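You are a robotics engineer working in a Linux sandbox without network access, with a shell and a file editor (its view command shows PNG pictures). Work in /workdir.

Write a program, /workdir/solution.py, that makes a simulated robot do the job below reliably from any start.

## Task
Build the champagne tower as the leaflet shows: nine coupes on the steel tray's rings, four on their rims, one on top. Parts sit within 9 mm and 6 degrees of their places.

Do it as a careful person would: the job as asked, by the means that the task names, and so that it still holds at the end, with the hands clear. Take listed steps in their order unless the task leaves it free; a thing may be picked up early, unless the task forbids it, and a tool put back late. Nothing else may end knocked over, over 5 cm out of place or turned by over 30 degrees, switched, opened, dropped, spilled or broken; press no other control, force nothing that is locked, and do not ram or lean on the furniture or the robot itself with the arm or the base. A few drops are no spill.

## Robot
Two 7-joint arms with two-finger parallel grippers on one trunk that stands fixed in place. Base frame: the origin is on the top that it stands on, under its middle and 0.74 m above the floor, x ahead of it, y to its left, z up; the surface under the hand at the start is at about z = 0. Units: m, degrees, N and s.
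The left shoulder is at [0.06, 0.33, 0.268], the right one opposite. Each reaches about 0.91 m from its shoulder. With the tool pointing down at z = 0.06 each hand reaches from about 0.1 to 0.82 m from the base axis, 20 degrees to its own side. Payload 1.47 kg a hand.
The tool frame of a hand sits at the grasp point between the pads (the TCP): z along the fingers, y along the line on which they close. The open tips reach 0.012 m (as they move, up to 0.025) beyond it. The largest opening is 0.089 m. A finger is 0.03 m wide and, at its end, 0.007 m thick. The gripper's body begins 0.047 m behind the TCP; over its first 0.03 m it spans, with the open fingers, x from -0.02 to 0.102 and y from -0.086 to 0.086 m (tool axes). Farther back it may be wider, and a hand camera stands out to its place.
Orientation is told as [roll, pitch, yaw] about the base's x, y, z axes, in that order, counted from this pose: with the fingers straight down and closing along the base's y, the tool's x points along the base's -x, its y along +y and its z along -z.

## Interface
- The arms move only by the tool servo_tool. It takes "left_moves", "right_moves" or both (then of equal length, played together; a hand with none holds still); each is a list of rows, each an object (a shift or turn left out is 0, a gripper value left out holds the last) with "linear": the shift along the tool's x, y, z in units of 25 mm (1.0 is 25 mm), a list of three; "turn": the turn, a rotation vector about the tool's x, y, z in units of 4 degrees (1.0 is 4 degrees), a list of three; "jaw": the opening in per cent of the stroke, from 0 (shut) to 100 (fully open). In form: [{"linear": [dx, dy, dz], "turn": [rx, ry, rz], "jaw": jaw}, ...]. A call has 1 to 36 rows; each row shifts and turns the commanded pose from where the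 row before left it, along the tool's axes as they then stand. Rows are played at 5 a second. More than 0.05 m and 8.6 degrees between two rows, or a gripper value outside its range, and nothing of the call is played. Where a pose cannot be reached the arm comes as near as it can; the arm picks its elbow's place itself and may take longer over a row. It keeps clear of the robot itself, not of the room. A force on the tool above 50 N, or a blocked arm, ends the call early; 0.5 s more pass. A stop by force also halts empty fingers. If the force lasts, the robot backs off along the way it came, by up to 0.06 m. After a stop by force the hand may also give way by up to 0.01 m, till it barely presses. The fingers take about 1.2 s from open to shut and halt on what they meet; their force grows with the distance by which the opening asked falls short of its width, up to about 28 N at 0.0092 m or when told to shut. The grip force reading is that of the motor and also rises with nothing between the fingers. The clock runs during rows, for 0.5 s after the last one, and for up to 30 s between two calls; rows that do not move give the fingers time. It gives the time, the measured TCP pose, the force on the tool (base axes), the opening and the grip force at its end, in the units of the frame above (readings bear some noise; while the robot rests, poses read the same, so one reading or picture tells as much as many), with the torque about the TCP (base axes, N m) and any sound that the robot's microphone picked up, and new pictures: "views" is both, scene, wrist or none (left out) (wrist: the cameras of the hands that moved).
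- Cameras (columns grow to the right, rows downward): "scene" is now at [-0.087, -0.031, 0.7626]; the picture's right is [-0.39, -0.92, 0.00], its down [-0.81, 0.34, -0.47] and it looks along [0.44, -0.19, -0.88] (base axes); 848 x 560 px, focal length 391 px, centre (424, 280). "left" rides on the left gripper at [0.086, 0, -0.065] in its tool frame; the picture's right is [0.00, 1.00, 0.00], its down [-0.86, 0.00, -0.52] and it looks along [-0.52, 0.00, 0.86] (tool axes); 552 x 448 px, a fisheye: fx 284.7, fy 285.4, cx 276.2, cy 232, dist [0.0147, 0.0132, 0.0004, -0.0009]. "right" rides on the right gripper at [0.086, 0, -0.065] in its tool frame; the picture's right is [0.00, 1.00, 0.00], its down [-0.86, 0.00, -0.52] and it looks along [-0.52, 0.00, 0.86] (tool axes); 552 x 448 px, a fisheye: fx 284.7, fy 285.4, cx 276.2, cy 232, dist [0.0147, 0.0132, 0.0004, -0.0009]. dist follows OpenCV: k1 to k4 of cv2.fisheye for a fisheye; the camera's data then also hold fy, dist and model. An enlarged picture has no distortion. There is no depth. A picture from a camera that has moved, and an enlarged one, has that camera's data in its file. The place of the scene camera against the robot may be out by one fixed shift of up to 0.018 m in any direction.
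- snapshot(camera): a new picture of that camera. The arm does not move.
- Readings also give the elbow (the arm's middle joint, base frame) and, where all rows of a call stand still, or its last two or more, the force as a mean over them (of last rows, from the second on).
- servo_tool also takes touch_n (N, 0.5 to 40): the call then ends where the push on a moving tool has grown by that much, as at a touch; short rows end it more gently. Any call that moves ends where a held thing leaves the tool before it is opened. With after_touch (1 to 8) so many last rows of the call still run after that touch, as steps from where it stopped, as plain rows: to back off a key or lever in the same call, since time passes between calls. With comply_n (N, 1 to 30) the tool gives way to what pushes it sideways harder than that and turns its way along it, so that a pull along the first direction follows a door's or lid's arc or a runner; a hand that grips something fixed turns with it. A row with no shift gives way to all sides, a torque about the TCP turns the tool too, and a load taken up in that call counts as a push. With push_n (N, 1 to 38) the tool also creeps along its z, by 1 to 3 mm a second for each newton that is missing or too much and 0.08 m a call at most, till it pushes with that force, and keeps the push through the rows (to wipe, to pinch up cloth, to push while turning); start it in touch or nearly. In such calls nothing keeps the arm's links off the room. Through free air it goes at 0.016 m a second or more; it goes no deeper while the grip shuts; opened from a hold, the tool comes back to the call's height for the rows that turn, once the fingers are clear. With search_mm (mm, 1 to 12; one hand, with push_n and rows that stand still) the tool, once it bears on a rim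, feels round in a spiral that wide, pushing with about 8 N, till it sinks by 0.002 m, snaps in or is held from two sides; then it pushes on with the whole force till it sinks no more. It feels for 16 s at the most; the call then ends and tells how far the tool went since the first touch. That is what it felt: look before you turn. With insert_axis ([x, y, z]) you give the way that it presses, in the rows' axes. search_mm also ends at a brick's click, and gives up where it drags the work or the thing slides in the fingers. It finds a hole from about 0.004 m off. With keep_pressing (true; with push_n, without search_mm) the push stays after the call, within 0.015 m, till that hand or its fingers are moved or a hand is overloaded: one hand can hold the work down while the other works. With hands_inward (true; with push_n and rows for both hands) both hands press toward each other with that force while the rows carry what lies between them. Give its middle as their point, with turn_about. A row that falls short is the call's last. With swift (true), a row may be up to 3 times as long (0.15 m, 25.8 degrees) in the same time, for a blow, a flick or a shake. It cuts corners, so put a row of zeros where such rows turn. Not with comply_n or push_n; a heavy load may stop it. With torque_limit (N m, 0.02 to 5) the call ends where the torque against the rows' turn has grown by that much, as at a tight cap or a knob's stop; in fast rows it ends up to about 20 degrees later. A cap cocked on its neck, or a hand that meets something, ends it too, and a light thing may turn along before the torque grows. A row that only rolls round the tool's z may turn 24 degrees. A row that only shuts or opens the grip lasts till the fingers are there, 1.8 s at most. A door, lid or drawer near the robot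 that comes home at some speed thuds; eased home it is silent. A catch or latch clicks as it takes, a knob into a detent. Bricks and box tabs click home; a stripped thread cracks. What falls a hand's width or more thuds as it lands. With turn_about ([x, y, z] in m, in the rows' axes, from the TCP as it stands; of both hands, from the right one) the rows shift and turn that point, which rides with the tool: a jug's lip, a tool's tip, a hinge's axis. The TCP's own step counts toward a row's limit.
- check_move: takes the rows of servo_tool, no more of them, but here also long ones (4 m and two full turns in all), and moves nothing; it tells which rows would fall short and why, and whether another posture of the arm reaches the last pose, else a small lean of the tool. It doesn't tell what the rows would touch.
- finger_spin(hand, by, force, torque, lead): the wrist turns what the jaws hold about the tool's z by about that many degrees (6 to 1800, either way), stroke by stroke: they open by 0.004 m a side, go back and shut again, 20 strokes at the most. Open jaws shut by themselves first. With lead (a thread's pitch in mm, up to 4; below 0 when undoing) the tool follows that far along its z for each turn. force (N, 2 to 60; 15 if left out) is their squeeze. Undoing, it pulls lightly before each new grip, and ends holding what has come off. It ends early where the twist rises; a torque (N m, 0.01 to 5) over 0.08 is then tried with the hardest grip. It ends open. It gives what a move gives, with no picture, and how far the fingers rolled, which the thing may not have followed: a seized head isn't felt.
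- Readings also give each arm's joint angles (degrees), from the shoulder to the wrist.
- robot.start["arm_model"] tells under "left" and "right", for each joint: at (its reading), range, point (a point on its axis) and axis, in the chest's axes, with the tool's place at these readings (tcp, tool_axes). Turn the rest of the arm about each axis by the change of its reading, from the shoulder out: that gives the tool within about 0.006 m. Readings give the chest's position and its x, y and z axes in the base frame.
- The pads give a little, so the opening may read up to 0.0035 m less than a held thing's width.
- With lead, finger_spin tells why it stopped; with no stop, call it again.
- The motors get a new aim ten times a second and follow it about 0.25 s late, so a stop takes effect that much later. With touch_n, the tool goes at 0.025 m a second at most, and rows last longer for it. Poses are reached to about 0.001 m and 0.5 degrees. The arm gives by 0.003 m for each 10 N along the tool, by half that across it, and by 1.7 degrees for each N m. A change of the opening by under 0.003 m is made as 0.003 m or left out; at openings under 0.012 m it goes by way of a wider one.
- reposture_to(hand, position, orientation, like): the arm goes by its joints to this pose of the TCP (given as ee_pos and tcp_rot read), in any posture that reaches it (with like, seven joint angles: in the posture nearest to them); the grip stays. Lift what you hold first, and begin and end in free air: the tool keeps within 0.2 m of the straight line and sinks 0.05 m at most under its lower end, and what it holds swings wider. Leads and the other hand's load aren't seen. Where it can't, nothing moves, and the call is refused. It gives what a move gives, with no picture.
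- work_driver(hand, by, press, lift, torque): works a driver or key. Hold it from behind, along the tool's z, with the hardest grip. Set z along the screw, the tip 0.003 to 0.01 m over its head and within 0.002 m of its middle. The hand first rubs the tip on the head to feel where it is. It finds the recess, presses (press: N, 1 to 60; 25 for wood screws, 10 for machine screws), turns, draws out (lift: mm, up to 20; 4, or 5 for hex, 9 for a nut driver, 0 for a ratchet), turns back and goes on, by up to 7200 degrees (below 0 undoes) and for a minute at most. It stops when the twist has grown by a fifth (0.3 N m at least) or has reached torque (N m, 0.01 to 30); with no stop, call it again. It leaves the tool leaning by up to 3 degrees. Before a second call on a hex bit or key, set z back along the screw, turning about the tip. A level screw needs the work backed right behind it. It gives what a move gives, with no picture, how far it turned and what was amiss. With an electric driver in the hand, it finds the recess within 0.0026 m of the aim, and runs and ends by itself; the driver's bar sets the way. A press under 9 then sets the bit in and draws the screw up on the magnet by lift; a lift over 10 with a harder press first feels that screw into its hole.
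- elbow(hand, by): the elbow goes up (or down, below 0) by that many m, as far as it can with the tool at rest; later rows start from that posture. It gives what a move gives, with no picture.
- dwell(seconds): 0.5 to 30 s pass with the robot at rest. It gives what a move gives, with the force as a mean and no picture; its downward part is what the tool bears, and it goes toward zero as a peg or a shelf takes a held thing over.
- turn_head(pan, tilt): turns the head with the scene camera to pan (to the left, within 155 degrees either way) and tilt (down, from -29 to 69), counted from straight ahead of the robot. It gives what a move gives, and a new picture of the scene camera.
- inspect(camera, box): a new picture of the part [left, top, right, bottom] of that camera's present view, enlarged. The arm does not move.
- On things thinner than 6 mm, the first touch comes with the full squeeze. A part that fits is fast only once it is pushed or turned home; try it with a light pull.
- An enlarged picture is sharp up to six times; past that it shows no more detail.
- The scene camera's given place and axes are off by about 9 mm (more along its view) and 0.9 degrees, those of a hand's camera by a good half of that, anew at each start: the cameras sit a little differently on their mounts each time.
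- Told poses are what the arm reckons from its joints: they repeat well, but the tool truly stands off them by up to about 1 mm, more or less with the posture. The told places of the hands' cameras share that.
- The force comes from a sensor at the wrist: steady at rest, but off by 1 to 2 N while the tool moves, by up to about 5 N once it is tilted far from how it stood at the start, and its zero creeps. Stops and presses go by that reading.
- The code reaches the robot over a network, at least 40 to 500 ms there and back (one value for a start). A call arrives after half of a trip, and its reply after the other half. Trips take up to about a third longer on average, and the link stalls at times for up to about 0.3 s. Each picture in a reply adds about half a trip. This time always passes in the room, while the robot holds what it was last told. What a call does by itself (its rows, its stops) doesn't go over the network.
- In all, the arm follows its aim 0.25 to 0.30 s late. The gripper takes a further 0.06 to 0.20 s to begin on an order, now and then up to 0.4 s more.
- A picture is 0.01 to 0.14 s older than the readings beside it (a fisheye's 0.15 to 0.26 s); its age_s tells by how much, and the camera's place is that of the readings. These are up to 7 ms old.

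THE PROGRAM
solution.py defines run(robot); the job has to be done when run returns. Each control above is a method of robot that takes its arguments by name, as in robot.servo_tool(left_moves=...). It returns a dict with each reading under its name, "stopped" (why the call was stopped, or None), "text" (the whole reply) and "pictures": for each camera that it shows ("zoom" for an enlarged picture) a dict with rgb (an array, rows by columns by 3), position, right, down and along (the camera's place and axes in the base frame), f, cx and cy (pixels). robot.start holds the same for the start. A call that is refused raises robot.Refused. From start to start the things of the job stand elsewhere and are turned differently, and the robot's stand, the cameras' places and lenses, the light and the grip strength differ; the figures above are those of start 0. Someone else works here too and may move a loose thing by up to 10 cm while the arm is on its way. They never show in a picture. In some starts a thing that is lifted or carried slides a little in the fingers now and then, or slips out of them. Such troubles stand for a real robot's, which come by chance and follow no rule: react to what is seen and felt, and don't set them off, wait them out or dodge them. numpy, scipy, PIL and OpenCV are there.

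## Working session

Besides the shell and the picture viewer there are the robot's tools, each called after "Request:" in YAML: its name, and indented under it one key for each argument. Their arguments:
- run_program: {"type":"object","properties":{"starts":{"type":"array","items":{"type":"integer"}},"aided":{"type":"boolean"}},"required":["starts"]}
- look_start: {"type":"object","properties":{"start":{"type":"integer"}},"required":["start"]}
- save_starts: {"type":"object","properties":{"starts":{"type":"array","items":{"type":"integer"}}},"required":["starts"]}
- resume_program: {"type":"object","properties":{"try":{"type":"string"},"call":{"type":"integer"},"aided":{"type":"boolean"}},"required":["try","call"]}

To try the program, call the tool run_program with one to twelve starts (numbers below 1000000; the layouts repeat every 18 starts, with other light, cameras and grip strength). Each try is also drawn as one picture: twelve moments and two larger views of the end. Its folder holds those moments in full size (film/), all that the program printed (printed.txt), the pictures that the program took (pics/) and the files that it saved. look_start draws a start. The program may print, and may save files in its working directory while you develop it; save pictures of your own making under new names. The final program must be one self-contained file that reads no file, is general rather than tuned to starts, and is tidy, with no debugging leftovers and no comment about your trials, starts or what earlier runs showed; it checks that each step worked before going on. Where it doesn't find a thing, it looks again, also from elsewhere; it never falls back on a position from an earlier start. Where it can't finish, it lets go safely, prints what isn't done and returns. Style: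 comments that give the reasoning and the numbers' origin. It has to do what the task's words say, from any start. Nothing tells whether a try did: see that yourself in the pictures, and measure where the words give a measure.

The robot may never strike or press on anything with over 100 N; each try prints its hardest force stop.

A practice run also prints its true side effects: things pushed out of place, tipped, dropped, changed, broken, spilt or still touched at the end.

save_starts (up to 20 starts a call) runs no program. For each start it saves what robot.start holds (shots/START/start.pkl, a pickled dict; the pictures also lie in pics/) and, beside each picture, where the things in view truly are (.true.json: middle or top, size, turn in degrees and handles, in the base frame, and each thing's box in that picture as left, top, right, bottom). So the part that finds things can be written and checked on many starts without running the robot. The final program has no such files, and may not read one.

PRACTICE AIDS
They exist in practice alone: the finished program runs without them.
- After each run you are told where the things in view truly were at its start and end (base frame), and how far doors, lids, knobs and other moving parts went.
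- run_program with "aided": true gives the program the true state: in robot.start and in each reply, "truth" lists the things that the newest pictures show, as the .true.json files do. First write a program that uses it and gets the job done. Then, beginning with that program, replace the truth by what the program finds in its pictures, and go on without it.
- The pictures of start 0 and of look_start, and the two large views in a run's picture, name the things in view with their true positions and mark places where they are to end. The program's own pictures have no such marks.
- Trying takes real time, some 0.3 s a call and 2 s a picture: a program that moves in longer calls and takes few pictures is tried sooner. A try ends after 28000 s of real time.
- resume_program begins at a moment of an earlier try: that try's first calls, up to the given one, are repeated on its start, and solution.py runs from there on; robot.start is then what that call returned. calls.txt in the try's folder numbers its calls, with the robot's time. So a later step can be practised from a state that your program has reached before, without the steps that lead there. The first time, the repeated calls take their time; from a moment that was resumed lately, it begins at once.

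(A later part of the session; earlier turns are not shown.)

```bash
cd /workdir; sed -n 420,800p dev/core.py
```

```text
        change = np.diff(leg, axis=0)
        length = np.linalg.norm([change[:, 0], change[:, 1] * leg[1:, 0], change[:, 2]], axis=0)
        turn = np.linalg.norm([change[:, 1] + change[:, 3], change[:, 4], change[:, 5]], axis=0)
        cost = np.r_[0, np.cumsum(np.maximum(length / step, turn / np.radians(7.5)) + 1e-9)]
        pace = np.ones(int(np.ceil(cost[-1])))
        if eased and cost[-1] > 1:  # gentle starts and stops spare the pinch and keep corners true
            pace = np.r_[0.3, 0.7, pace[2:], 0.7, 0.3]
        marks = np.cumsum(pace) / pace.sum() * cost[-1]
        return np.array([np.interp(marks, cost, column) for column in leg.T]).T

    def play(self, rows, look=False, touch=None):
        """Plays rows and lets the arm settle; a picture lags the readings by up to 0.26 s."""
        rows = rows + [{}] * (3 if look else 2)
        for first in range(0, len(rows), 36):
            options = {self.name + "_moves": rows[first:first + 36]}
            if touch:
                options["touch_n"] = touch
            if look and first + 36 >= len(rows):
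                options["views"] = "wrist"
            self.read(self.robot.servo_tool(**options))
            if self.reply["stopped"]:
                raise Setback(self.reply["stopped"])

    def follow(self, way, step=0.04, jaw=None, **options):
        """Goes along a way; with jaw, the fingers first move to that opening and settle."""
        rows = [] if jaw is None else [{"jaw": jaw}, {}]
        position, axes = self.position, self.axes
        for leg in way:
            for stance in self.paces(leg, step, eased=True):
                to, turned = self.pose_of(stance)
                rows.append({"linear": ((to - position) @ axes / 0.025).tolist(),
                             "turn": (np.degrees(rotation_vector(axes.T @ turned)) / 4).tolist()})
                position, axes = to, turned
        self.play(rows, **options)
        if np.linalg.norm(self.position - position) > 0.008:
            raise Setback(f"the {self.name} hand fell short of its aim")

    def go(self, stance, **options):
        self.follow([np.array([self.stance, stance])], **options)

    def rise(self, by, **options):
        self.go(self.stance + [0, 0, by, 0, 0, 0], **options)

    def swing_through(self, postures):
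        # In steps of 45 degrees or less the hand strays no more than a cm or two.
        for joints in postures[::-3][::-1]:
            self.read(self.robot.reposture_to(
                hand=self.name, position=self.position.tolist(),
                orientation=list(self.reply[self.name + "_tcp_rot"]),
                like=np.degrees(joints).tolist()))
            if self.reply["stopped"] or abs(self.joints - joints).max() > np.radians(15):
                raise Setback(f"the {self.name} elbow did not swing as asked")

    def view(self):
        """The picture that came with the last move, or else a new one."""
        picture = (self.reply["pictures"].get(self.name)
                   or self.robot.snapshot(camera=self.name)["pictures"][self.name])
        mount = np.zeros(6) if self.mount is None else self.mount
        return View(picture, (self.position, self.axes), mount)

    def pinching(self):
        return self.grip is not None and HELD_GAP[0] < self.gap < HELD_GAP[1]

    def pinch_stance(self, foot, bearing, side):
        """The stance that pinches a coupe at this bearing from its axis, on this side in y."""
        position = foot + np.r_[PINCH_RADIUS * unit(bearing), PINCH_HEIGHT]
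        return self.stance_of(position, fingers_down(bearing - side * np.pi / 2))

    def holding_stance(self, foot, bearing):
        """Likewise for the held coupe: it is to be upright, however it hangs in the fingers."""
        centre, axis = self.grip
        axes = fingers_down(bearing - np.sign(centre[1]) * np.pi / 2)
        axes = righting(axes @ axis) @ axes
        return self.stance_of(foot + BAND_HEIGHT * UP - axes @ centre, axes)

    def held_foot(self):
        centre, axis = self.grip
        return self.position + self.axes @ (centre - BAND_HEIGHT * axis)


def at_height(stance, height):
    return np.r_[stance[:2], height, stance[3:]]


def levelled(stance, height):
    return np.r_[stance[:2], height, stance[3], 0, 0]


# ---------------------------------------------------------------------------------- the job

@dataclass(eq=False)
class Coupe:
    foot: np.ndarray    # the middle of its sole
    tier: int           # 0 on the bench or on the tray
    doubt: float        # grows with the distance and slant from which it was measured


@dataclass
class Route:
    hub: np.ndarray     # the stance at which the elbow swings first, if it has to
    postures: list      # the steps of that swing


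@dataclass(eq=False)
class Job:
    arm: Arm
    coupe: Coupe
    goal: object        # one of PLACES, or a bare spot on the bench as an array
    side: int           # the side of the tool, in its y, on which the coupe hangs
    take: float         # bearing of the pinch from the coupe's axis, where it is taken
    put: float          # and where it is put
    route: Route


class Builder:
    def __init__(self, robot):
        self.setbacks = (Setback, robot.Refused)
        self.left, self.right = Arm(robot, "left"), Arm(robot, "right")
        self.coupes = []    # all that are known, but for one in a hand
        self.tray = None
        self.failed = []    # the jobs that met a setback

    # ---- what is where

    def foot_of(self, goal):
        if isinstance(goal, np.ndarray):
            return goal
        tier, x, y = goal
        spot = self.tray[0] + self.tray[1] * PITCH * complex(x, y)
        return np.array([spot.real, spot.imag, MAT + tier * HEIGHT])

    def off_tray(self, point):
        """How far a point lies outside the tray's edge; below 0 over the tray."""
        if self.tray is None:
            return np.inf
        local = (complex(*point[:2]) - self.tray[0]) / self.tray[1]
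        return max(abs(local.real), abs(local.imag)) - TRAY_HALF

    def covered(self, coupe):
        return any(other.tier > coupe.tier and apart(other.foot, coupe.foot) < 2 * RADIUS
                   for other in self.coupes)

    def crowds(self, coupe, place):
        return coupe.tier == place[0] and apart(coupe.foot, self.foot_of(place)) < 2 * RADIUS

    def settled(self):
        """The coupes that can stay, by their places: near enough, and in no open place's way."""
        near = {place: coupe for place in PLACES for coupe in self.coupes
                if self.tray and coupe.tier == place[0]
                and apart(coupe.foot, self.foot_of(place)) < IN_PLACE}
        return {place: coupe for place, coupe in near.items()
                if not any(self.crowds(coupe, other) for other in PLACES if other not in near)}

    def open_places(self):
        settled = self.settled()
        return [place for place in PLACES if place not in settled]

    def forget(self, coupes):
        self.coupes = [coupe for coupe in self.coupes if coupe not in coupes]

    def sight(self, view, tier):
        """The feet of the coupes of one tier that a view shows."""
        feet = []
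        for band in view.find(MAT / 2 + tier * HEIGHT + BAND_HEIGHT, BAND_RADIUS):
            on_tray = self.off_tray(band) < 0
            if on_tray or tier == 0:
                # Its direction is better known than its distance, which its height then gives.
                ray = band - view.position
                drop = on_tray * MAT + tier * HEIGHT + BAND_HEIGHT - view.position[2]
                feet.append(view.position + ray * drop / ray[2] - BAND_HEIGHT * UP)
        return feet

    def notice(self, view):
        """Brings the list of coupes up to date from an empty hand's view; returns those seen."""
        seen = []
        for tier in range(min(3, 2 + max([coupe.tier for coupe in self.coupes], default=-1))):
            seen += [self.record(foot, tier, view) for foot in self.sight(view, tier)]
        self.forget([c for c in self.coupes if c not in seen and self.gone(c, view)])
        return seen

    def record(self, foot, tier, view):
        ray = foot + BAND_HEIGHT * UP - view.position
        doubt = ray @ ray / -ray[2]
        # Two coupes can't stand closer than a bowl's width: any such entry is this one.
        known = sorted((coupe for coupe in self.coupes if coupe.tier == tier
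                        and apart(coupe.foot, foot) < 2 * RADIUS - 0.008),
                       key=lambda coupe: apart(coupe.foot, foot))
        self.forget(known[1:])
        if not known:
            self.coupes.append(Coupe(foot, tier, doubt))
            return self.coupes[-1]
        # Sightings with a doubt under 0.3 are good to 1.5 mm; the poorest are good to 4 mm.
        if doubt < max(known[0].doubt, 0.3) or apart(known[0].foot, foot) > 0.008:
            known[0].foot, known[0].doubt = foot, doubt
        return known[0]

    def gone(self, coupe, view):
        """Whether a view shows a coupe's place plainly, with nothing before it, and no band."""
        centre = coupe.foot + BAND_HEIGHT * UP
        screens = np.vstack([HEAD_POST,
                             *(arm.balls(arm.joints)[0][COLUMN] for arm in (self.left, self.right)),
                             *(np.r_[other.foot + BAND_HEIGHT * UP, RADIUS]
                               for other in self.coupes if other.tier > coupe.tier)])
        sight_line = np.linspace(np.r_[centre, RADIUS], np.r_[view.position, 0], 12)
        band = circle(centre, UP, BAND_RADIUS)
        plain = view.sees(band).sum()
        return (plain > 50 and not self.covered(coupe) and ball_gap(sight_line, screens) > 0
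                and apart(centre, view.position) < view.position[2] - centre[2]
                and view.trace(band, 3)[0].sum() < 0.6 * plain)

    def look(self, arm):
        view = arm.view()
        self.recheck_tray(view.find(MAT, RING_RADIUS))
        return self.notice(view)

    def recheck_tray(self, rings):
        """Takes up the tray's new place if it has been moved."""
        tray = fit_tray(rings)
        if tray and self.tray:
            if abs(tray[0] - self.tray[0]) + PITCH * abs(tray[1] - self.tray[1]) > IN_PLACE:
                self.tray = tray

    def survey(self, arm, further):
        """Looks over an arm's part of the bench, with the camera on three sides of the hand."""
        self.park(self.other(arm))
        # (distance, bearing, twist) in m and degrees; the left arm's part lies to its right.
        stops = ([(0.46, -20, 0), (0.42, -45, -80), (0.54, -62, 0), (0.42, -52, 80)]
                 if arm is self.left else
                 [(0.46, -62, 80), (0.48, -42, 0), (0.42, -42, -80), (0.38, -8, -80),
                  (0.38, 5, 0), (0.38, 20, 80)])
        views = []
        for distance, bearing, twist in stops:
            stance = np.array([distance + further, np.radians(bearing), SURVEY_HEIGHT,
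                               np.radians(twist), 0, 0])
            route = self.route(arm, stance)
            if route:
                self.travel(arm, stance, route, look=True)
                views.append(arm.view())
        if arm.mount is None:
            arm.mount = calibrate(views)
        if arm.mount is None:
            return
        if arm is self.right and self.tray is None:
            self.tray = fit_tray([ring for view in views for ring in view.find(MAT, RING_RADIUS)
                                  if apart(ring, view.position) < 0.25])
        for view in views:
            self.notice(view)

    # ---- finding a way

    def other(self, arm):
        return self.right if arm is self.left else self.left

    def crossing(self, arm, start, end, hang=TIPS):
        """The way between two stances, over all coupes; hang is what hangs below the TCP."""
        leg = np.linspace(start, end, 40)
        spots = arm.shoulder[:2] + leg[:, :1] * unit(leg[:, 1]).T
        tops = np.full(len(leg), MAT + HEIGHT)      # one may have been put anywhere on the bench
        for coupe in self.coupes:
            # The hand with its camera reaches 0.12 m out from the TCP.
            near = np.linalg.norm(spots - coupe.foot[:2], axis=1) < RADIUS + 0.125
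            tops[near] = np.maximum(tops[near], coupe.foot[2] + HEIGHT)
        ramps = tops - np.linalg.norm(spots[:, None] - spots, axis=2)   # climb at 45 degrees
        leg[:, 2] = np.maximum(leg[:, 2], ramps.max(1) + HEADROOM + hang)
        return [np.array([start, leg[0]]), leg]

    def overlook(self, arm, stance, sole):
        """The stance over this one that shows the coupes whose soles are at this height."""
        above = levelled(stance, max(stance[2], sole + LOOK_HEIGHT))
        return self.crossing(arm, above, above)[-1][-1]

    def delivery(self, arm, start, end, side):
        """The ways, for a rehearsal, that carry a coupe to a stance and leave it there."""
        carry = self.crossing(arm, start, end, PINCH_HEIGHT)
        return [([*carry, np.array([carry[-1][-1], end])], side),
                ([np.array([end, self.overlook(arm, end, end[2] - PINCH_HEIGHT)])], 0)]

    def obstacles(self, arm, but=None):
        """Balls round the rest of the robot, and the coupes' bowls as (x, y, top)."""
        other = self.other(arm)
        links, tool = other.balls(other.joints)
        bowls = [coupe.foot + HEIGHT * UP for coupe in self.coupes if coupe is not but]
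        return np.vstack([HEAD_POST, links, hand_balls(*tool)]), np.array(bowls).reshape(-1, 3)

    def room(self, arm, joints, obstacles, side=0):
        """The least gap between an arm in this posture and all else; side: of a held coupe."""
        links, (position, axes) = arm.balls(joints)
        hand = hand_balls(position, axes)
        gaps = [clearance(np.vstack([links[LIMBS], hand]), obstacles), ball_gap(hand, links[COLUMN]),
                (links[LIMBS, 2] - links[LIMBS, 3]).min() - LEAFLET_CORNER[2]]
        if side:
            load = position + np.array([[0, side * PINCH_RADIUS, z] for z in (0.02, 0.1)]) @ axes.T
            gaps.append(ball_gap(np.c_[load, [RADIUS, RADIUS]],
                                 np.vstack([obstacles[0], links[COLUMN]])))
        # Joint stops count as well, 20 degrees as 4 cm. The elbow is straight at 23 degrees and
        # may fold nearly to its stop.
        slack = np.minimum(joints - arm.limits[:, 0], arm.limits[:, 1] - joints)
        slack[3] = min(joints[3] - np.radians(40), 3 * slack[3])
        return min(*gaps, 0.115 * slack.min())

    def rehearse(self, arm, joints, ways, obstacles, floor):
        """Follows (way, side) pairs in the model: the least room on them, and the last posture.
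        It gives up where the room falls below floor."""
        least = AMPLE
        for way, side in ways:
            for stance in np.vstack([arm.paces(leg, 0.04) for leg in way]):
                before, joints = joints, arm.track(joints, stance)
                # Near a singular posture the joints whirl and the model can't foresee them: a
                # step of 14 degrees counts as ample room, one of 30 as scant.
                calm = 0.1 * (0.65 - abs(joints - before).max())
                least = min(least, calm, self.room(arm, joints, obstacles, side))
                if least < floor:
                    return least, joints
        return least, joints

    def least_room(self, arm, obstacles):
        """The room that a move must keep; an arm that has less already may still get away."""
        return min(SCANT, self.room(arm, arm.joints, obstacles) - 0.004)

    def route(self, arm, to, then=(), but=None):
        """How to get to a stance in a posture that also suits the ways that follow, or None.

        The servo picks the elbow's place with no regard for the room. If its choice would come
        too near anything, the hand first goes out to the hub and the elbow is swung there."""
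        def ways(start):
            return [(self.crossing(arm, start, to), 0), *then]

        obstacles = self.obstacles(arm, but)
        least = self.least_room(arm, obstacles)
        room = self.rehearse(arm, arm.joints, ways(arm.stance), obstacles, least)[0]
        best, merit = (Route(None, []), room) if room >= least else (None, SCANT - 0.02)
        if merit >= AMPLE:
            return best
        hub = levelled(np.r_[max(arm.stance[0], HUB), arm.stance[1:]],
                       max(arm.stance[2], LOOK_HEIGHT))
        out = self.crossing(arm, arm.stance, hub)
        room, joints = self.rehearse(arm, arm.joints, [(out, 0)], obstacles, least - 0.006)
        if room < least - 0.006:    # stretching out is the way out of a tight spot
            return best
        hub = out[-1][-1]
        onward = ways(hub)
        for sense in (1, -1):
            postures = [joints, *arm.swings(joints, hub, sense)]
            for steps, posture in enumerate(postures):
                price = 0.003 + 0.0005 * steps      # a swing has to be worth its while
                wanted = max(SCANT, merit + price)
                if wanted > AMPLE or self.room(arm, posture, obstacles) < least:
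                    break
                room = self.rehearse(arm, posture, onward, obstacles, wanted)[0]
                if room >= wanted:
                    best, merit = Route(hub, postures[1:steps + 1]), room - price
        return best

    def travel(self, arm, to, route, **options):
        arm.parked = False
        if route.hub is not None:
            arm.follow(self.crossing(arm, arm.stance, route.hub))
            arm.swing_through(route.postures)
        arm.follow(self.crossing(arm, arm.stance, to), **options)

    def park(self, arm):
        """Takes an arm out to its own side, clear of the other's work and above the leaflet."""
        if arm.parked:
            return
        bearing = np.radians(35 if arm is self.left else -70)
        stance = np.array([0.43, bearing, SURVEY_HEIGHT + 0.02, 0, 0, 0])
        route = self.route(arm, stance)
        if route is None:
            raise Setback(f"the {arm.name} arm has no clear way to its side")
        self.travel(arm, stance, route)
        arm.parked = True
        # The shoulder bulges to one side, which faces away from the middle of the bench, and so
        # from the other hand, while the first joint reads -80 degrees or less.
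        postures, obstacles = [arm.joints], self.obstacles(arm)
        for joints in arm.swings(arm.joints, arm.stance, -1):
            if postures[-1][0] < np.radians(-80) or self.room(arm, joints, obstacles) < 2 * SCANT:
                break
            postures.append(joints)
        arm.swing_through(postures[1:])

    # ---- choosing the next move
```

```bash
cd /workdir; sed -n 800,1150p dev/core.py; cat dev/debug.py; cat dev/mk.sh
```

```text
    # ---- choosing the next move

    def finger_room(self, foot, bearing, but):
        """The gap between the open outer finger and the nearest other bowl."""
        corners = (foot[:2] + (PINCH_RADIUS + FINGER[:, :1]) * unit(bearing)
                   + FINGER[:, 1:] * unit(bearing + np.pi / 2))
        return min((np.linalg.norm(corners - coupe.foot[:2], axis=1).min() - RADIUS
                    for coupe in self.coupes
                    if coupe is not but and coupe.foot[2] > foot[2] - HEIGHT / 2), default=1)

    def pinches(self, arm, foot, side, but=None):
        """The better bearings for a pinch on a coupe at foot, as (cost, bearing), best first."""
        rated, obstacles = [], self.obstacles(arm, but)
        for bearing in np.radians(np.arange(0, 360, 15)):
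            stance = arm.pinch_stance(foot, bearing, side)
            distance, twist = stance[[0, 3]]
            finger = self.finger_room(foot, bearing, but)
            hand = min(clearance(hand_balls(*arm.pose_of(stance + [0, 0, up, 0, 0, 0])), obstacles)
                       for up in (0, 0.07, 0.14))
            if finger > 0.003 and hand > SCANT and 0.2 < distance < 0.69 and abs(twist) < 2.4:
                # Wanted: 2 cm beside the finger, ample room for the hand, an arm neither folded
                # nor stretched, and a wrist near the middle of its range.
                rated.append((200 * max(0, 0.02 - finger) + 200 * max(0, AMPLE - hand)
                              + 25 * max(0, 0.33 - distance, distance - 0.52) + 0.3 * twist ** 2,
                              bearing))
        best = []
        for cost, bearing in sorted(rated):
            if all(abs(wrapped(bearing - other)) > 0.6 for _, other in best):
                best.append((cost, bearing))
        return best[:3]

    def failures(self, arm, coupe, goal):
        """How often this very move has gone wrong."""
        return sum(job.arm is arm and apart(job.coupe.foot, coupe.foot) < 0.015
                   and apart(self.foot_of(job.goal), self.foot_of(goal)) < 0.015
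                   for job in self.failed)

    def plan(self, arm, coupe, goal):
        """The best job that takes this coupe to this goal with this arm, or None."""
        self.park(self.other(arm))
        foot = self.foot_of(goal)
        options = sorted((take_cost + put_cost, side, take, put) for side in (1, -1)
                         for take_cost, take in self.pinches(arm, coupe.foot, side, coupe)
                         for put_cost, put in self.pinches(arm, foot, side, coupe))[:8]
        skip = self.failures(arm, coupe, goal)     # a new try is made in a new way
        for _, side, take, put in options[skip:] + options[:skip]:
            start, end = arm.pinch_stance(coupe.foot, take, side), arm.pinch_stance(foot, put, side)
            above = self.overlook(arm, start, coupe.foot[2])
            then = [([np.array([above, start])], 0), *self.delivery(arm, start, end, side)]
            route = self.route(arm, above, then, coupe)
            if route:
                return Job(arm, coupe, goal, side, take, put, route)
        return None

    def awkwardness(self, foot):
        """Above 0 where the right arm is cramped, stretched or has to pass the head's post."""
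        distance = apart(foot, self.right.shoulder)
        return max(0.24 - distance, distance - 0.58, 0.18 - foot[0] if foot[1] > 0 else -1)

    def bare_spots(self, near, but=None):
        """Bare spots on the bench that suit the right arm, the nearest to a point first."""
        spots = [np.array([x, y, 0]) for x in np.arange(0.2, 0.47, 0.02)
                 for y in np.arange(-0.7, 0.2, 0.02)]
        return sorted((spot for spot in spots
                       if self.off_tray(spot) > 0.07 and self.awkwardness(spot) < -0.03
                       and all(apart(spot, other.foot) > 0.11
                               for other in self.coupes if other is not but)),
                      key=lambda spot: apart(spot, near))

    def candidates(self):
        """(arm, coupe, goal) in the order in which they are worth trying."""
        wanting = self.open_places()
        # Tier by tier, as the leaflet goes. The row next to the right shoulder comes first,
        # while the finger still has free room on its far side.
        places = [place for place in wanting if place[0] == wanting[0][0]]
        settled = self.settled().values()
        loose = [c for c in self.coupes if c not in settled and not self.covered(c)]
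        strays = [coupe for coupe in loose if self.off_tray(coupe.foot) < 0]
        benched = [coupe for coupe in loose if coupe not in strays]

        def free(coupe):
            return [place for place in places if not any(
                self.crowds(other, place) for other in self.coupes if other is not coupe)]

        for coupe in sorted(strays, key=lambda c: -c.tier):
            for place in sorted(free(coupe), key=lambda p: apart(self.foot_of(p), coupe.foot))[:2]:
                yield self.right, coupe, place
        # The right arm stands at the tray. What is awkward for it goes first, with the left arm,
        # which just reaches the nearest rings.
        awkward = sorted((coupe for coupe in benched if self.left.mount is not None
                          and self.awkwardness(coupe.foot) > 0
                          and 0.16 < apart(coupe.foot, self.left.shoulder) < 0.68),
                         key=lambda c: -self.awkwardness(c.foot))
        for coupe in awkward:
            for place in free(coupe):
                if place[0] == 0 and apart(self.foot_of(place), self.left.shoulder) < 0.655:
                    yield self.left, coupe, place
        # Those next to the tray go early, before the tower is high enough to be in the hand's way.
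        for coupe in sorted(benched, key=lambda c: self.off_tray(c.foot)):
            for place in free(coupe)[:2]:
                yield self.right, coupe, place
        # Failing all that, a coupe is first brought to where the right arm takes it with ease.
        for arm, coupes in ((self.left, awkward), (self.right, strays)):
            for coupe in coupes:
                for spot in self.bare_spots(coupe.foot, coupe)[:3]:
                    yield arm, coupe, spot

    def next_job(self):
        choices = sorted(self.candidates(), key=lambda choice: self.failures(*choice))
        return next(filter(None, (self.plan(*choice) for choice in choices)), None)

    # ---- moving one coupe

    def pick(self, job):
        """Pinches the coupe and lifts it a little. It is looked at again on the way down."""
        arm, coupe = job.arm, job.coupe
        planned = coupe.foot
        pinch = arm.pinch_stance(coupe.foot, job.take, job.side)
        self.travel(arm, self.overlook(arm, pinch, coupe.foot[2]), job.route, look=True)
        for _ in range(4):
            if coupe not in self.look(arm) or apart(coupe.foot, planned) > 0.015:
                raise Setback("a coupe is no longer where it was seen")
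            if self.finger_room(coupe.foot, job.take, coupe) < 0.002:
                raise Setback("another coupe is in the finger's way")
            if coupe in self.settled().values():
                raise Setback("a closer look shows the coupe in its place")
            pinch = arm.pinch_stance(coupe.foot, job.take, job.side)
            ready = at_height(pinch, pinch[2] + 0.03)   # the tips 14 mm above the rim
            if np.linalg.norm(arm.pose_of(ready)[0] - arm.position) < 0.003:
                break
            arm.go(ready, look=True)
        else:
            raise Setback("the hand does not come to stand over the rim")
        arm.go(pinch, step=0.004, touch=TOUCH)
        self.forget([coupe])
        arm.grip = np.array([0, job.side * PINCH_RADIUS, PINCH_HEIGHT - BAND_HEIGHT]), -UP
        arm.rise(0.012, step=0.005, jaw=0, look=True)
        self.inspect_grip(arm)
        # It is carried over other glass only if the pads still have most of the upright wall.
        centre, axis = arm.grip
        slid = centre[2] - PINCH_HEIGHT + BAND_HEIGHT + centre[1] * axis[1] / axis[2]
        if slid > 0.006 or -axis[2] < np.cos(np.radians(8)):
            raise Setback("the coupe has slid in the fingers")

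    def inspect_grip(self, arm):
        """Measures the held coupe afresh, notes the other coupes in view, and returns the view."""
        if not arm.pinching():
            raise Setback("no coupe is between the fingers")
        view = arm.view()
        arm.grip = view.find_held(arm.grip) or arm.grip     # the opening proves that it is there
        for tier in range(2):
            for foot in self.sight(view, tier):
                if np.linalg.norm(foot - arm.held_foot()) > RADIUS:
                    self.record(foot, tier, view)
        return view

    def drift(self, goal, view):
        """How far this view puts what is under a place off where it belongs on the tray.

        The arm's reckoning is out by up to 1 mm, differently in each posture; aiming at the
        place as this view shows it takes that out."""
        if isinstance(goal, np.ndarray):
            return np.zeros(3)
        if goal[0] == 0:
            marks = view.find(MAT, RING_RADIUS)
            self.recheck_tray(marks)
        else:
            marks = self.sight(view, goal[0] - 1)
        feet = [self.foot_of(place) for place in PLACES if place[0] == max(goal[0] - 1, 0)]
        offsets = [(mark - foot) * [1, 1, 0] for mark in marks for foot in feet
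                   if apart(mark, foot) < 0.004]
        return np.median(offsets, axis=0) if len(offsets) > 2 else np.zeros(3)

    def clear_of_neighbours(self, foot):
        """Shifts an aim by the little that keeps 3 mm between this bowl and the next ones."""
        aim = foot.copy()
        others = [c.foot for c in self.coupes if abs(c.foot[2] - foot[2]) < HEIGHT / 2]
        for _ in range(20):
            for other in others:
                away = aim[:2] - other[:2]
                distance = np.linalg.norm(away)
                aim[:2] += 0.2 * away / distance * max(0, 2 * RADIUS + 0.003 - distance)
        if apart(aim, foot) > 0.005 or any(apart(aim, o) < 2 * RADIUS - 0.001 for o in others):
            raise Setback("another coupe stands in the way of this one's place")
        return aim

    def carry(self, arm, goal, bearing):
        """Brings the held coupe above its goal, and returns where its foot is to stand."""
        for _ in range(3):
            planned = self.foot_of(goal)
            end = arm.holding_stance(planned, bearing)
            arm.follow(self.crossing(arm, arm.stance, end, end[2] - planned[2]), look=True)
            drift = self.drift(goal, self.inspect_grip(arm))
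            if apart(self.foot_of(goal), planned) < IN_PLACE:
                return self.foot_of(goal) + drift
        raise Setback("the tray does not stay in one place")

    def lower(self, arm, foot, bearing):
        """Lowers the held coupe till its support bears it."""
        def sink_to(height, **options):
            aim = self.clear_of_neighbours(foot)
            if self.finger_room(aim, bearing, None) < 0.001:
                raise Setback("another coupe is in the finger's way")
            end = arm.holding_stance(aim + height * UP, bearing)
            above = at_height(end, max(arm.stance[2], end[2]))
            arm.follow([np.array([arm.stance, above]), np.array([above, end])], touch=TOUCH,
                       **options)

        # The foot passes the neighbours' rims with 13 mm to spare, the bowl with only 4 mm. So
        # the aim is taken anew 30 mm up, before the bowl gets between them.
        if arm.held_foot()[2] > foot[2] + 0.04:
            sink_to(0.03, step=0.005, look=True)
            self.inspect_grip(arm)
        hanging = arm.lift_force
        try:
            sink_to(0.0015, step=0.004)
        except Setback:
            if not arm.pinching() or arm.held_foot()[2] > foot[2] + 0.004:
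                raise
        # The coupe weighs 1.5 N and the wrist reads to 0.3 N at rest. The arm gives 0.3 mm a
        # newton, so after a step of 0.8 mm the foot presses with under 3 N.
        for _ in range(15):
            if arm.lift_force > hanging + 1:
                return
            arm.play([{"linear": (-0.0008 * UP @ arm.axes / 0.025).tolist()}])
        raise Setback("nothing bears the coupe where it should stand")

    def set_down(self, arm, foot, bearing):
        """Stands the held coupe on foot, from above it, lets go and sees that it stays."""
        for tries_left in (2, 1, 0):
            try:
                self.lower(arm, foot, bearing)
                break
            except Setback:
                if not tries_left or not arm.pinching():
                    raise
                arm.rise(0.015, step=0.005, look=True)
                self.inspect_grip(arm)
        standing = Coupe(np.r_[arm.held_foot()[:2], foot[2]], round(foot[2] / HEIGHT), np.inf)
        self.coupes.append(standing)
        if not any(standing in seen for seen in self.withdraw(arm, foot[2])):
            self.forget([standing])
            raise Setback("the coupe is not seen standing where it was put")

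    def withdraw(self, arm, sole=0.0):
        """Opens the fingers, draws them straight up, and yields the coupes seen from there, with
        the camera on one side of the hand after another."""
        arm.grip = None
        above = self.overlook(arm, arm.stance, sole)
        arm.go(above, jaw=OPEN, look=True)
        yield self.look(arm)
        for twist in sorted(np.radians([-100, -35, 35, 100]), key=lambda t: abs(t - above[3]))[1:3]:
            stance = np.r_[above[:3], twist, 0, 0]
            route = self.route(arm, stance)
            if route:
                self.travel(arm, stance, route, look=True)
                yield self.look(arm)

    def put_back(self, job):
        """Sets the held coupe down where it came from, or else on a bare spot of the bench."""
        arm, origin, tries = job.arm, job.coupe.foot, self.failed.count(job) - 1
        if not tries and apart(arm.held_foot(), origin) < 0.02:
            self.set_down(arm, origin, arm.stance[1] + arm.stance[3] + job.side * np.pi / 2)
            return
        obstacles = self.obstacles(arm)
        least = self.least_room(arm, obstacles)
        for spot in [origin, *self.bare_spots(arm.position)[::5]][tries:]:
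            if any(apart(spot, c.foot) < 2 * RADIUS and c.foot[2] > spot[2] - HEIGHT / 2
                   for c in self.coupes):
                continue
            for _, bearing in self.pinches(arm, spot, job.side):
                end = arm.pinch_stance(spot, bearing, job.side)
                ways = self.delivery(arm, arm.stance, end, job.side)
                if self.rehearse(arm, arm.joints, ways, obstacles, least)[0] >= least:
                    self.set_down(arm, self.carry(arm, spot, bearing), bearing)
                    return
        raise Setback("there is nowhere to put the coupe down")

    def recover(self, job):
        """Frees the hand after a setback, and looks at what has become of the coupe."""
        if job.arm.pinching():
            self.put_back(job)
            return
        known = job.coupe in self.coupes
        for seen in self.withdraw(job.arm):
            if len(self.coupes) >= len(PLACES) and (job.coupe in seen or job.coupe not in self.coupes):
                return
        if known and job.coupe not in seen:
            self.forget([job.coupe])

    # ---- the whole

    def build(self):
        for arm in (self.right, self.left):
            arm.go(at_height(arm.stance, SURVEY_HEIGHT + 0.02), jaw=OPEN)
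        surveys = [0.0, 0.05, -0.03, 0.08, 0.02]    # each looks from another distance
        job = None
        for _ in range(5 * len(PLACES)):
            try:
                if job:
                    self.recover(job)
                    job = None
                if not self.open_places():
                    return
                job = self.next_job() if self.tray else None
                if job:
                    self.pick(job)
                    self.set_down(job.arm, self.carry(job.arm, job.goal, job.put), job.put)
                    job = None
                elif surveys:
                    further = surveys.pop(0)
                    self.survey(self.left, further)
                    self.survey(self.right, further)
                else:
                    return
            except self.setbacks as setback:
                print("Setback:", setback)
                if job:
                    self.failed.append(job)

    def finish(self):
        """Clears the hands and reports."""
        for arm in (self.right, self.left):
            try:
                if arm.pinching():
                    self.let_down(arm)
                self.park(arm)
            except self.setbacks as setback:
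                print("Setback:", setback)
        missing = self.open_places()
        print(f"Not done: no coupe at (tier, x, y) {missing}" if missing else "The tower stands.")

    def let_down(self, arm):
        """The last resort: lowers the held coupe till it meets something, and only then lets go."""
        try:
            arm.rise(-arm.held_foot()[2] - 0.005, step=0.004, touch=TOUCH)
        except Setback:
            pass
        next(self.withdraw(arm))


def run(robot):
    builder = Builder(robot)
    try:
        builder.build()
    except builder.setbacks as setback:
        print("Setback:", setback)
    builder.finish()


# ======================= development wrapper (not part of the final program) =======================
import time as _time, traceback as _tb, pickle as _pk
_log=open('dbg.txt','w')
def _p(*a):
    print(*a,file=_log);_log.flush()
_out=print;_t0=_time.time()
def print(*a,**k):
    if k: return _out(*a,**k)
    _p('PRINT',*a);_out(*a)
np.set_printoptions(precision=4,suppress=True,linewidth=200)
class _Proxy:
    def __init__(s,r): s._r=r;s.start=r.start;s.Refused=r.Refused;s.n=0;s.truth=r.start.get('truth');s.rec=[]
    def __getattr__(s,name):
        f=getattr(s._r,name)
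        def call(**k):
            s.n+=1;r=f(**k)
            h='left' if ('left_moves' in k or k.get('hand')=='left' or k.get('camera')=='left') else 'right'
            extra=[x for x in r['text'].split('\n') if not x.startswith(('t:','left_','right_','chest','head','pictures','left joints','right joints'))]
            if h+'_ee_pos' in r:
                _p(f"#{s.n} {r['t']} w{_time.time()-_t0:.0f} {name[:5]} {h[0]} n={len(k.get(h+'_moves',[]))}",r[h+'_ee_pos'],r[h+'_tcp_rot'],'F',r[h+'_ft_force'],'gap',r[h+'_finger_gap'],[round(x) for x in r[h+'_joint angles']],'PIC' if r['pictures'] else '',*extra)
            if r['pictures'] and 'truth' in r: s.truth=r['truth']
            s.rec.append((s.n,name,h,{a:b for a,b in r.items() if a!='pictures'},{c:{a:b for a,b in p.items() if a!='rgb'} for c,p in r['pictures'].items()}))
            return r
        return call
def _near(px,foot):
    if not px.truth: return ''
    T=[t for t in px.truth if 'coupe' in t['name']]
    if not T: return ''
    t=min(T,key=lambda t:np.linalg.norm(np.array(t['centre'])-foot-[0,0,.0555]))
    return f"true err {((foot+[0,0,.0555]-t['centre'])*1e3).round(1)} tilt {t['tilt']}"
def _wrap(cls,name,after):
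    f=getattr(cls,name)
    def g(s,*a,**k):
        t=_time.process_time();r=f(s,*a,**k);after(s,r,_time.process_time()-t,*a);return r
    setattr(cls,name,g)
_wrap(Builder,'plan',lambda s,j,t,arm,c,g:_p('PLAN',arm.name,c.foot,g,f'{t:.1f}s',j and (j.side,round(np.degrees(j.take)),round(np.degrees(j.put)),j.route.hub is not None,len(j.route.postures))))
_wrap(Builder,'inspect_grip',lambda s,r,t,arm:_p('  GRIP',(arm.grip[0]*1e3).round(1),np.degrees(arm.grip[1][:2]).round(1),'foot',arm.held_foot(),_near(arm.robot,arm.position+arm.axes@(arm.grip[0]-.0532*arm.grip[1])-[0,0,.0555]),f'{t:.1f}s'))
_wrap(Builder,'drift',lambda s,r,t,*a:_p('  DRIFT',(r*1e3).round(1)))
_wrap(Builder,'look',lambda s,r,t,arm:_p('  LOOK seen',len(r),'known',len(s.coupes),*[(c.foot,_near(arm.robot,c.foot)) for c in sorted(r,key=lambda c:apart(c.foot,arm.position))[:1]],f'{t:.1f}s'))
_wrap(Builder,'survey',lambda s,r,t,arm,*a:_p('SURVEY',arm.name,arm.mount,s.tray,len(s.coupes),f'{t:.1f}s\n',np.array([c.foot for c in s.coupes]).T))
_run=run
def run(robot):
    px=_Proxy(robot)
    try: _run(px)
    except Exception:
        _p(_tb.format_exc());_out(_tb.format_exc()[-600:])
    _pk.dump(px.rec,open('rec.pkl','wb'))
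cd /workdir; cat dev/core.py dev/debug.py > solution.py; python3 -c "import ast;ast.parse(open('solution.py').read())"
```

```bash
cd /workdir; cat dev/mock.py; cat /tmp/g.py; nproc
```

```text
"""Kinematic mock with drawn gold circles; tests logic and planning only."""
import sys,pickle,json,time,numpy as np,cv2
sys.path.insert(0,'/workdir/dev')
import core
from core import *
np.set_printoptions(precision=4,suppress=True,linewidth=200)
class Refused(Exception): pass
class Mock:
    Refused=Refused
    def __init__(s,layout,seed=0,move=0.,slide=0.,drop=0.,verbose=False):
        s.rng=np.random.default_rng(seed);s.move,s.slide,s.drop,s.verbose=move,slide,drop,verbose
        s.start=pickle.load(open(f'/workdir/shots/{layout}/start.pkl','rb'))
        T=json.load(open(f'/workdir/shots/{layout}/pics/000_scene.true.json'))
        T=T if isinstance(T,list) else T['things']
        s.feet=[np.r_[t['centre'][:2],0.] for t in T if 'coupe' in t['name']]
        s.tray=np.array([t['centre'][:2] for t in T if 'tray' in t['name']][0])
        s.leaf=[t for t in T if 'leaflet' in t['name']][0]
        s.A={h:Arm(s,h) for h in ('left','right')};s.q={h:a.joints.copy() for h,a in s.A.items()}
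        s.cmd={h:s.A[h].tool_at(s.q[h])[:2] for h in s.A};s.gap={h:.0887 for h in s.A}
        s.held={h:None for h in s.A};s.F={h:0. for h in s.A}
        s.mount={h:np.r_[s.rng.normal(0,.003,3),s.rng.normal(0,.005,3)] for h in s.A}
        s.t=0;s.n=0;s.pics=0;s.notes=[];s.low={};s.swings=0;s.moved=0
    def note(s,x):
        s.notes.append(f'#{s.n} {x}')
    def mn(s,k,v): 
        if v<s.low.get(k,(1,))[0]: s.low[k]=(round(float(v),4),s.n)
    def ik(s,h,pos,axes):
        a=s.A[h];q=s.q[h]
        for _ in range(3):
            at,R,J=a.tool_at(q);e=np.r_[pos-at,cv2.Rodrigues(axes@R.T)[0].ravel()]
            q=np.clip(q+J.T@np.linalg.solve(J@J.T+1e-5*np.eye(6),e),a.limits[:,0]+.03,a.limits[:,1]-.03)
        s.q[h]=q;return np.linalg.norm(a.tool_at(q)[0]-pos)
    def support(s,f,but):
        z=MAT if abs(f[:2]-s.tray).max()<.155 else 0.
        for i,o in enumerate(s.feet):
            if i!=but and apart(o,f)<.079 and o[2]+HEIGHT<f[2]+.02: z=max(z,o[2]+HEIGHT)
        return z
    def check(s,h):
        a=s.A[h];links,(p,R)=a.balls(s.q[h]);hand=hand_balls(p,R);hi=s.held[h][0] if s.held[h] else None
        o=s.A['left' if h=='right' else 'right']
        s.mn('robot',ball_gap(np.vstack([links[LIMBS],hand]),np.vstack([HEAD_POST,o.balls(s.q[o.name])[0],hand_balls(*o.balls(s.q[o.name])[1])])))
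        s.mn('wall',(links[:,0]-links[:,3]).min()+.19);s.mn('column',ball_gap(hand,links[COLUMN]))
        yaw=np.radians(s.leaf['yaw']);c=np.array(s.leaf['centre'])
        L=np.array([[*(c[:2]+u*unit(yaw)+sg*.0965*(1-z/.265)*unit(yaw-np.pi/2)),z,0] for u in np.linspace(-.21,.21,9) for z in (.09,.18,.265) for sg in (1,-1)])
        s.mn('leaflet',ball_gap(np.vstack([links[LIMBS],hand,[[*(p+R[:,2]*.01),.02]]]),L))
        g=s.gap[h]/2
        tips=np.array([p+R@[x,sg*y,.025] for sg in(1,-1) for x in (-.015,0,.015) for y in (g,g+.007)])
        hit=False
        for i,f in enumerate(s.feet):
            if i==hi: continue
            m=np.vstack([links[LIMBS],hand]);w=np.linalg.norm(m[:,:2]-f[:2],axis=1)-RADIUS
            s.mn('hand-bowl',(np.hypot(np.maximum(w,0),np.maximum(m[:,2]-f[2]-HEIGHT,0))-m[:,3]).min())
            if tips[0,2]<f[2]+HEIGHT and s.gap[h]>.012:
                r=np.linalg.norm(tips[:,:2]-f[:2],axis=1);d=np.maximum(r-RADIUS,RADIUS-.003-r).min()
                s.mn('tip-rim',d);hit|=d<0 or (r[:6].min()<.043<r[:6].max()) or (r[6:].min()<.043<r[6:].max())
            if hi is not None:
                hf=s.feet[hi];dz=hf[2]-f[2];d=apart(hf,f)
                if abs(dz)<.02: s.mn('bowl-bowl',d-.088);hit|=d<.086
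                elif 0<dz<HEIGHT-.012: s.mn('foot-bowl',d-.079);hit|=d<.079
        return hit
    def trouble(s,h):
        p=s.cmd[h][0]
        if s.held[h]:
            i,rel=s.held[h]
            if s.rng.random()<s.slide: rel+=[s.rng.normal(0,.002),0,abs(s.rng.normal(0,.003))];s.note('slide')
            if s.feet[i][2]<.04 and abs(s.feet[i][:2]-s.tray).max()>.2 and s.rng.random()<s.drop:
                s.feet[i][2]=0;s.feet[i][:2]+=s.rng.normal(0,.003,2);s.held[h]=None;s.gap[h]=0.;s.note('drop');return True
        elif s.move and p[2]>.14 and s.t>70:
            for i,f in enumerate(s.feet):
                if f[2]==0 and apart(f,p)<.08 and s.rng.random()<s.move:
                    for _ in range(30):
                        n=f+np.r_[unit(s.rng.uniform(0,7))*s.rng.uniform(.02,.1),0]
                        if abs(n[:2]-s.tray).max()>.205 and .05<n[0]<.51 and min(apart(n,o) for j,o in enumerate(s.feet) if j!=i)>.095 and min(apart(n,a.shoulder) for a in s.A.values())>.125 and not(n[0]<.16 and n[1]<-.4) and apart(n,[0,0])>.11:
                            s.feet[i]=n;s.moved+=1;break
    def servo_tool(s,left_moves=None,right_moves=None,touch_n=None,views=None):
        s.n+=1;h='left' if left_moves else 'right';rows=left_moves or right_moves;stopped=None;a=s.A[h]
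        assert len(rows)<=36
        for row in rows:
            lin=np.array(row.get('linear',[0,0,0]))*.025;tr=np.radians(np.array(row.get('turn',[0,0,0]))*4)
            if np.linalg.norm(lin)>.05 or np.linalg.norm(tr)>np.radians(8.6): s.note('REFUSED');raise Refused('row too long')
        for row in rows:
            lin=np.array(row.get('linear',[0,0,0]))*.025;tr=np.radians(np.array(row.get('turn',[0,0,0]))*4)
            s.t+=max(.2,np.linalg.norm(lin)/.025 if touch_n else 0)
            p,R=s.cmd[h]
            if 'jaw' in row:
                s.t+=.4;s.gap[h]=row['jaw']*.00089
                if row['jaw']==0:
                    for i,f in enumerate(s.feet):
                        rel=(f-p)@R
                        if abs(abs(rel[1])-.0405)<.009 and abs(rel[0])<.015 and .1<rel[2]<.134:
                            s.mn('-grasp',-np.hypot(abs(rel[1])-.0405,rel[0]))
                            rel[1]=np.sign(rel[1])*.0405;s.held[h]=(i,rel);s.gap[h]=.0063
                elif s.held[h]:
                    i=s.held[h][0];z=s.support(s.feet[i],i)
                    if s.feet[i][2]-z>.002: s.note(f'released {s.feet[i][2]-z:.4f} up')
                    s.feet[i][2]=z;s.held[h]=None
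            if not lin.any() and not tr.any(): continue
            s.cmd[h]=p+R@lin,R@rotation(tr)
            if s.ik(h,*s.cmd[h])>.004: s.note(f'short {np.degrees(s.q[h]).round()} {s.cmd[h][0]}');s.cmd[h]=a.tool_at(s.q[h])[:2];break
            p,R=s.cmd[h];s.F[h]=0
            if s.held[h]:
                i,rel=s.held[h];s.feet[i]=p+R@rel;pen=s.support(s.feet[i],i)-s.feet[i][2]
                s.F[h]=-1.5+max(0,pen)*3000
                if pen>0 and s.F[h]+1.5>(touch_n or 50): stopped='touch';break
            if s.check(h) and lin@R[2]<=0:
                s.note('HIT guarded' if touch_n else 'HIT UNGUARDED');stopped='touch';break
            if s.trouble(h): stopped='left the hand';break
        s.t+=.8
        return s.reply(stopped,h if views else None)
    def reposture_to(s,hand,position,orientation,like):
        s.n+=1;s.t+=1.4;s.swings+=1;s.q[hand]=np.radians(like);s.ik(hand,*s.cmd[hand]);s.check(hand);return s.reply(None,None)
    def snapshot(s,camera): s.n+=1;return s.reply(None,camera)
    def picture(s,h):
        s.pics+=1;a=s.A[h];links,(p,R)=a.balls(s.q[h]);hand=hand_balls(p,R)
        pic=dict(s.start['pictures'][h]);pic.update(position=p+R@[.086,0,-.065],right=R[:,1],down=R@[-.857,0,-.515],along=R@[-.515,0,.857],rgb=np.full((448,552,3),90,np.uint8))
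        v=View(pic,(p,R),s.mount[h]);im=np.full((448*2,552*2,3),90,np.uint8)
        C=[(np.r_[s.tray+PITCH*np.array([x,y]),MAT],RING_RADIUS,.002) for t,x,y in PLACES if t==0]+[(f+BAND_HEIGHT*UP,BAND_RADIUS,.004) for f in s.feet]
        occ=np.vstack([links[:14],HEAD_POST*[1,1,1,.5]])
        for c,r,w in C:
            X=circle(c,UP,r);u=v.project(X)*2+.5;ok=v.sees(X)
            d=X-v.position;n=np.linalg.norm(d,axis=1);d/=n[:,None];o=occ[:,:3]-v.position
            tt=np.clip(d@o.T,0,n[:,None]);ok&=(np.linalg.norm(o-tt[...,None]*d[:,None],axis=2)>occ[:,3]).all(1)
            for k in range(72):
                if ok[k] or ok[k-1]: cv2.line(im,tuple((u[k-1]*16).round().astype(int)),tuple((u[k]*16).round().astype(int)),(190,150,50),max(2,int(w*570/n[k])),cv2.LINE_AA,4)
        pic['rgb']=cv2.resize(im,(552,448),interpolation=cv2.INTER_AREA);return pic
    def reply(s,stopped,cam):
        r={'stopped':stopped,'t':s.t,'text':'','pictures':{cam:s.picture(cam)} if cam else {}}
        for h,a in s.A.items():
            p,R,_=a.tool_at(s.q[h])
            r.update({h+'_ee_pos':p.round(4),h+'_tcp_rot':Rotation.from_matrix(R@fingers_down(np.pi).T).as_euler('xyz',degrees=True).round(2),h+'_joint angles':np.degrees(s.q[h]).round(1),h+'_ft_force':[0,0,s.F[h]+s.rng.normal(0,.2)],h+'_finger_gap':s.gap[h]})
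        return r
def one(args):
    layout,seed,kw=args
    m=Mock(layout,seed,**kw);out=[];core.print=lambda *a:out.append(f'#{m.n} '+' '.join(map(str,a)))
    t=time.process_time();jobs=[];worst=[0]
    P=Builder.next_job
    def nj(b):
        t1=time.process_time();j=P(b);worst[0]=max(worst[0],time.process_time()-t1)
        jobs.append('-' if j is None else j.arm.name[0]+('b' if isinstance(j.goal,np.ndarray) else str(j.goal[0])))
        if j is None and jobs.count('-')==1:
            pickle.dump((b,m),open(f'/tmp/stuck_{layout}_{seed}.pkl','wb'));m.note(f'STUCK bench {[f[:2].round(3).tolist() for f in m.feet if f[2]==0]} known {[c.foot[:2].round(3).tolist() for c in b.coupes if c.foot[2]<.001]}')
        if m.verbose and j: out.append(f'#{m.n} JOB {j.arm.name} {j.coupe.foot} {j.goal} {j.side} {np.degrees([j.take,j.put])} {len(j.route.postures)}')
        return j
    RC,G,IG=Builder.record,Builder.gone,Builder.inspect_grip
    def rc(b,foot,tier,view):
        c=RC(b,foot,tier,view);e=min(np.linalg.norm(foot-f) for f in m.feet)
        if e>.003 and c.foot is foot: m.note(f'bad sighting {foot} err {e:.4f} doubt {c.doubt:.2f} cam {view.position}')
        return c
    def g(b,c,view):
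        r=G(b,c,view)
        if r and min(np.linalg.norm(c.foot-f) for f in m.feet)<.003: m.note(f'wrongly gone {c.foot} cam {view.position}');cv2.imwrite('/tmp/gone.png',view.lens['rgb'][:,:,::-1])
        return r
    def ig(b,arm):
        r=IG(b,arm)
        if m.held[arm.name]:
            e=arm.held_foot()-m.feet[m.held[arm.name][0]]
            if np.linalg.norm(e)>.003: m.note(f'bad grip {e} {arm.grip}');cv2.imwrite('/tmp/grip.png',r.lens['rgb'][:,:,::-1])
        return r
    Builder.next_job,Builder.record,Builder.gone,Builder.inspect_grip=nj,rc,g,ig
    try: run(m)
    finally: Builder.next_job,Builder.record,Builder.gone,Builder.inspect_grip=P,RC,G,IG
    err=max(min(np.linalg.norm(f-np.r_[m.tray+PITCH*np.array([x,y]),MAT+t_*HEIGHT]) for f in m.feet) for t_,x,y in PLACES)
    return f"L{layout} s{seed} {'OK ' if err<.007 else 'FAIL'} err {err*1e3:.1f} t {m.t:.0f} calls {m.n} pics {m.pics} sw {m.swings} moved {m.moved} cpu {time.process_time()-t:.0f} plan {worst[0]:.1f} {' '.join(jobs)}\n   "+' '.join(f'{k}:{v[0]*1e3:.0f}' for k,v in m.low.items())+''.join('\n   '+x[:150] for x in ([n for n in m.notes if 'slide' not in n]+[o for o in out if 'tower stands' not in o and not(m.move and 'no longer' in o)])[:(200 if m.verbose else 8)])
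if __name__=='__main__':
    import multiprocessing as mp
    cv2.setNumThreads(1)
    kw=eval(sys.argv[3]) if len(sys.argv)>3 else {}
    with mp.Pool(2) as p:
        for r in p.imap(one,[(l,sd,kw) for sd in eval(sys.argv[2]) for l in eval(sys.argv[1])]): print(r,flush=True)
import sys;sys.path.insert(0,'/workdir/dev')
from mock import *
import multiprocessing as mp
def f(xy):
    m=Mock(0,0);b=Builder(m);m.feet=[]
    b.left.mount=b.right.mount=np.zeros(6);b.tray=(.335-.3j,1+0j)
    for arm in (b.right,b.left): arm.go(at_height(arm.stance,.36),jaw=OPEN)
    b.park(b.right);b.park(b.left)
    b.coupes=[Coupe(np.r_[xy,0],0,.1)];t=time.process_time()
    j=b.next_job()
    return xy,j and j.arm.name[0]+('b' if isinstance(j.goal,np.ndarray) else '0'),round(time.process_time()-t),np.degrees(b.left.joints).round(),np.degrees(b.right.joints).round()
xs=[.04,.07,.1,.13,.16];ys=[.24,.21,.18,.12,.06,0,-.06,-.12,-.16,-.19,-.22]
pts=[(x,y) for y in ys for x in xs if np.hypot(x-.06,abs(y)-.33)>.125 and np.hypot(x,y)>.1]
with mp.Pool(2) as p: R=p.map(f,pts,1)
print(R[0][3:],R[-1][3:]);R={r[0]:r for r in R}
for y in ys: print(f'{y:5}',*[f'{R[x,y][1]}/{R[x,y][2]}'.ljust(9) if (x,y) in R else '.'.ljust(9) for x in xs])
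2
```

```bash
cd /workdir; export OMP_NUM_THREADS=1 OPENBLAS_NUM_THREADS=1; time python3 dev/mock.py "[4,6,9,12]" "[0]"; python3 /tmp/g.py
```

```text
L4 s0 FAIL err 128.5 t 824 calls 243 pics 127 sw 33 moved 0 cpu 74 plan 1.5 l0 l0 r0 r0 r0 r0 r0 r0 r0 r1 r1 r1 r1 - - - - -
   robot:30 wall:30 column:94 leaflet:76 hand-bowl:49 tip-rim:6 -grasp:-0 bowl-bowl:4 foot-bowl:13
   #177 STUCK bench [[0.168, 0.224]] known [[0.168, 0.224]]
   #243 Not done: no coupe at (tier, x, y) [(2, 0.0, 0.0)]
L6 s0 OK  err 0.8 t 609 calls 185 pics 93 sw 20 moved 0 cpu 54 plan 1.0 l0 r0 r0 r0 r0 r0 r0 r0 r0 r1 r1 r1 r1 r2
   robot:21 wall:29 column:94 leaflet:37 hand-bowl:49 tip-rim:6 -grasp:-0 bowl-bowl:3 foot-bowl:12
L9 s0 OK  err 0.4 t 620 calls 196 pics 93 sw 27 moved 0 cpu 54 plan 2.1 l0 l0 r0 r0 r0 r0 r0 r0 r0 r1 r1 r1 r1 r2
   robot:46 wall:14 column:108 leaflet:34 hand-bowl:49 tip-rim:6 -grasp:-0 bowl-bowl:4 foot-bowl:13
L12 s0 FAIL err 128.5 t 826 calls 246 pics 127 sw 33 moved 0 cpu 69 plan 0.5 l0 l0 r0 r0 r0 r0 r0 r0 r0 r1 r1 r1 r1 - - - - -
   robot:31 wall:24 column:95 leaflet:57 hand-bowl:49 tip-rim:6 -grasp:-0 bowl-bowl:4 foot-bowl:13
   #179 STUCK bench [[0.175, 0.23]] known [[0.175, 0.23]]
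   #246 Not done: no coupe at (tier, x, y) [(2, 0.0, 0.0)]
(array([-89., -14.,  47., 105.,  10.,  85.,  -9.]), array([-81.,  -9.,  10., 105.,   2.,  84.,  -2.])) (array([-89., -14.,  47., 105.,  10.,  85.,  -9.]), array([-81.,  -9.,  10., 105.,   2.,  84.,  -2.]))
 0.24 .         .         .         .         None/0   
 0.21 .         .         None/7    None/7    r0/5     
 0.18 r0/3      r0/0      r0/4      l0/0      l0/0     
 0.12 l0/1      l0/0      l0/0      l0/0      l0/0     
 0.06 .         .         l0/0      l0/0      l0/0     
    0 .         .         .         r0/4      r0/1     
-0.06 .         .         r0/3      r0/1      r0/3     
-0.12 l0/0      l0/0      l0/0      l0/0      l0/0     
-0.16 l0/0      l0/0      l0/0      l0/0      l0/0     
-0.19 l0/0      l0/0      l0/0      l0/0      l0/0     
-0.22 .         .         .         None/0    None/19  
real	2m23.959s
user	4m7.383s
sys	0m3.283s
```

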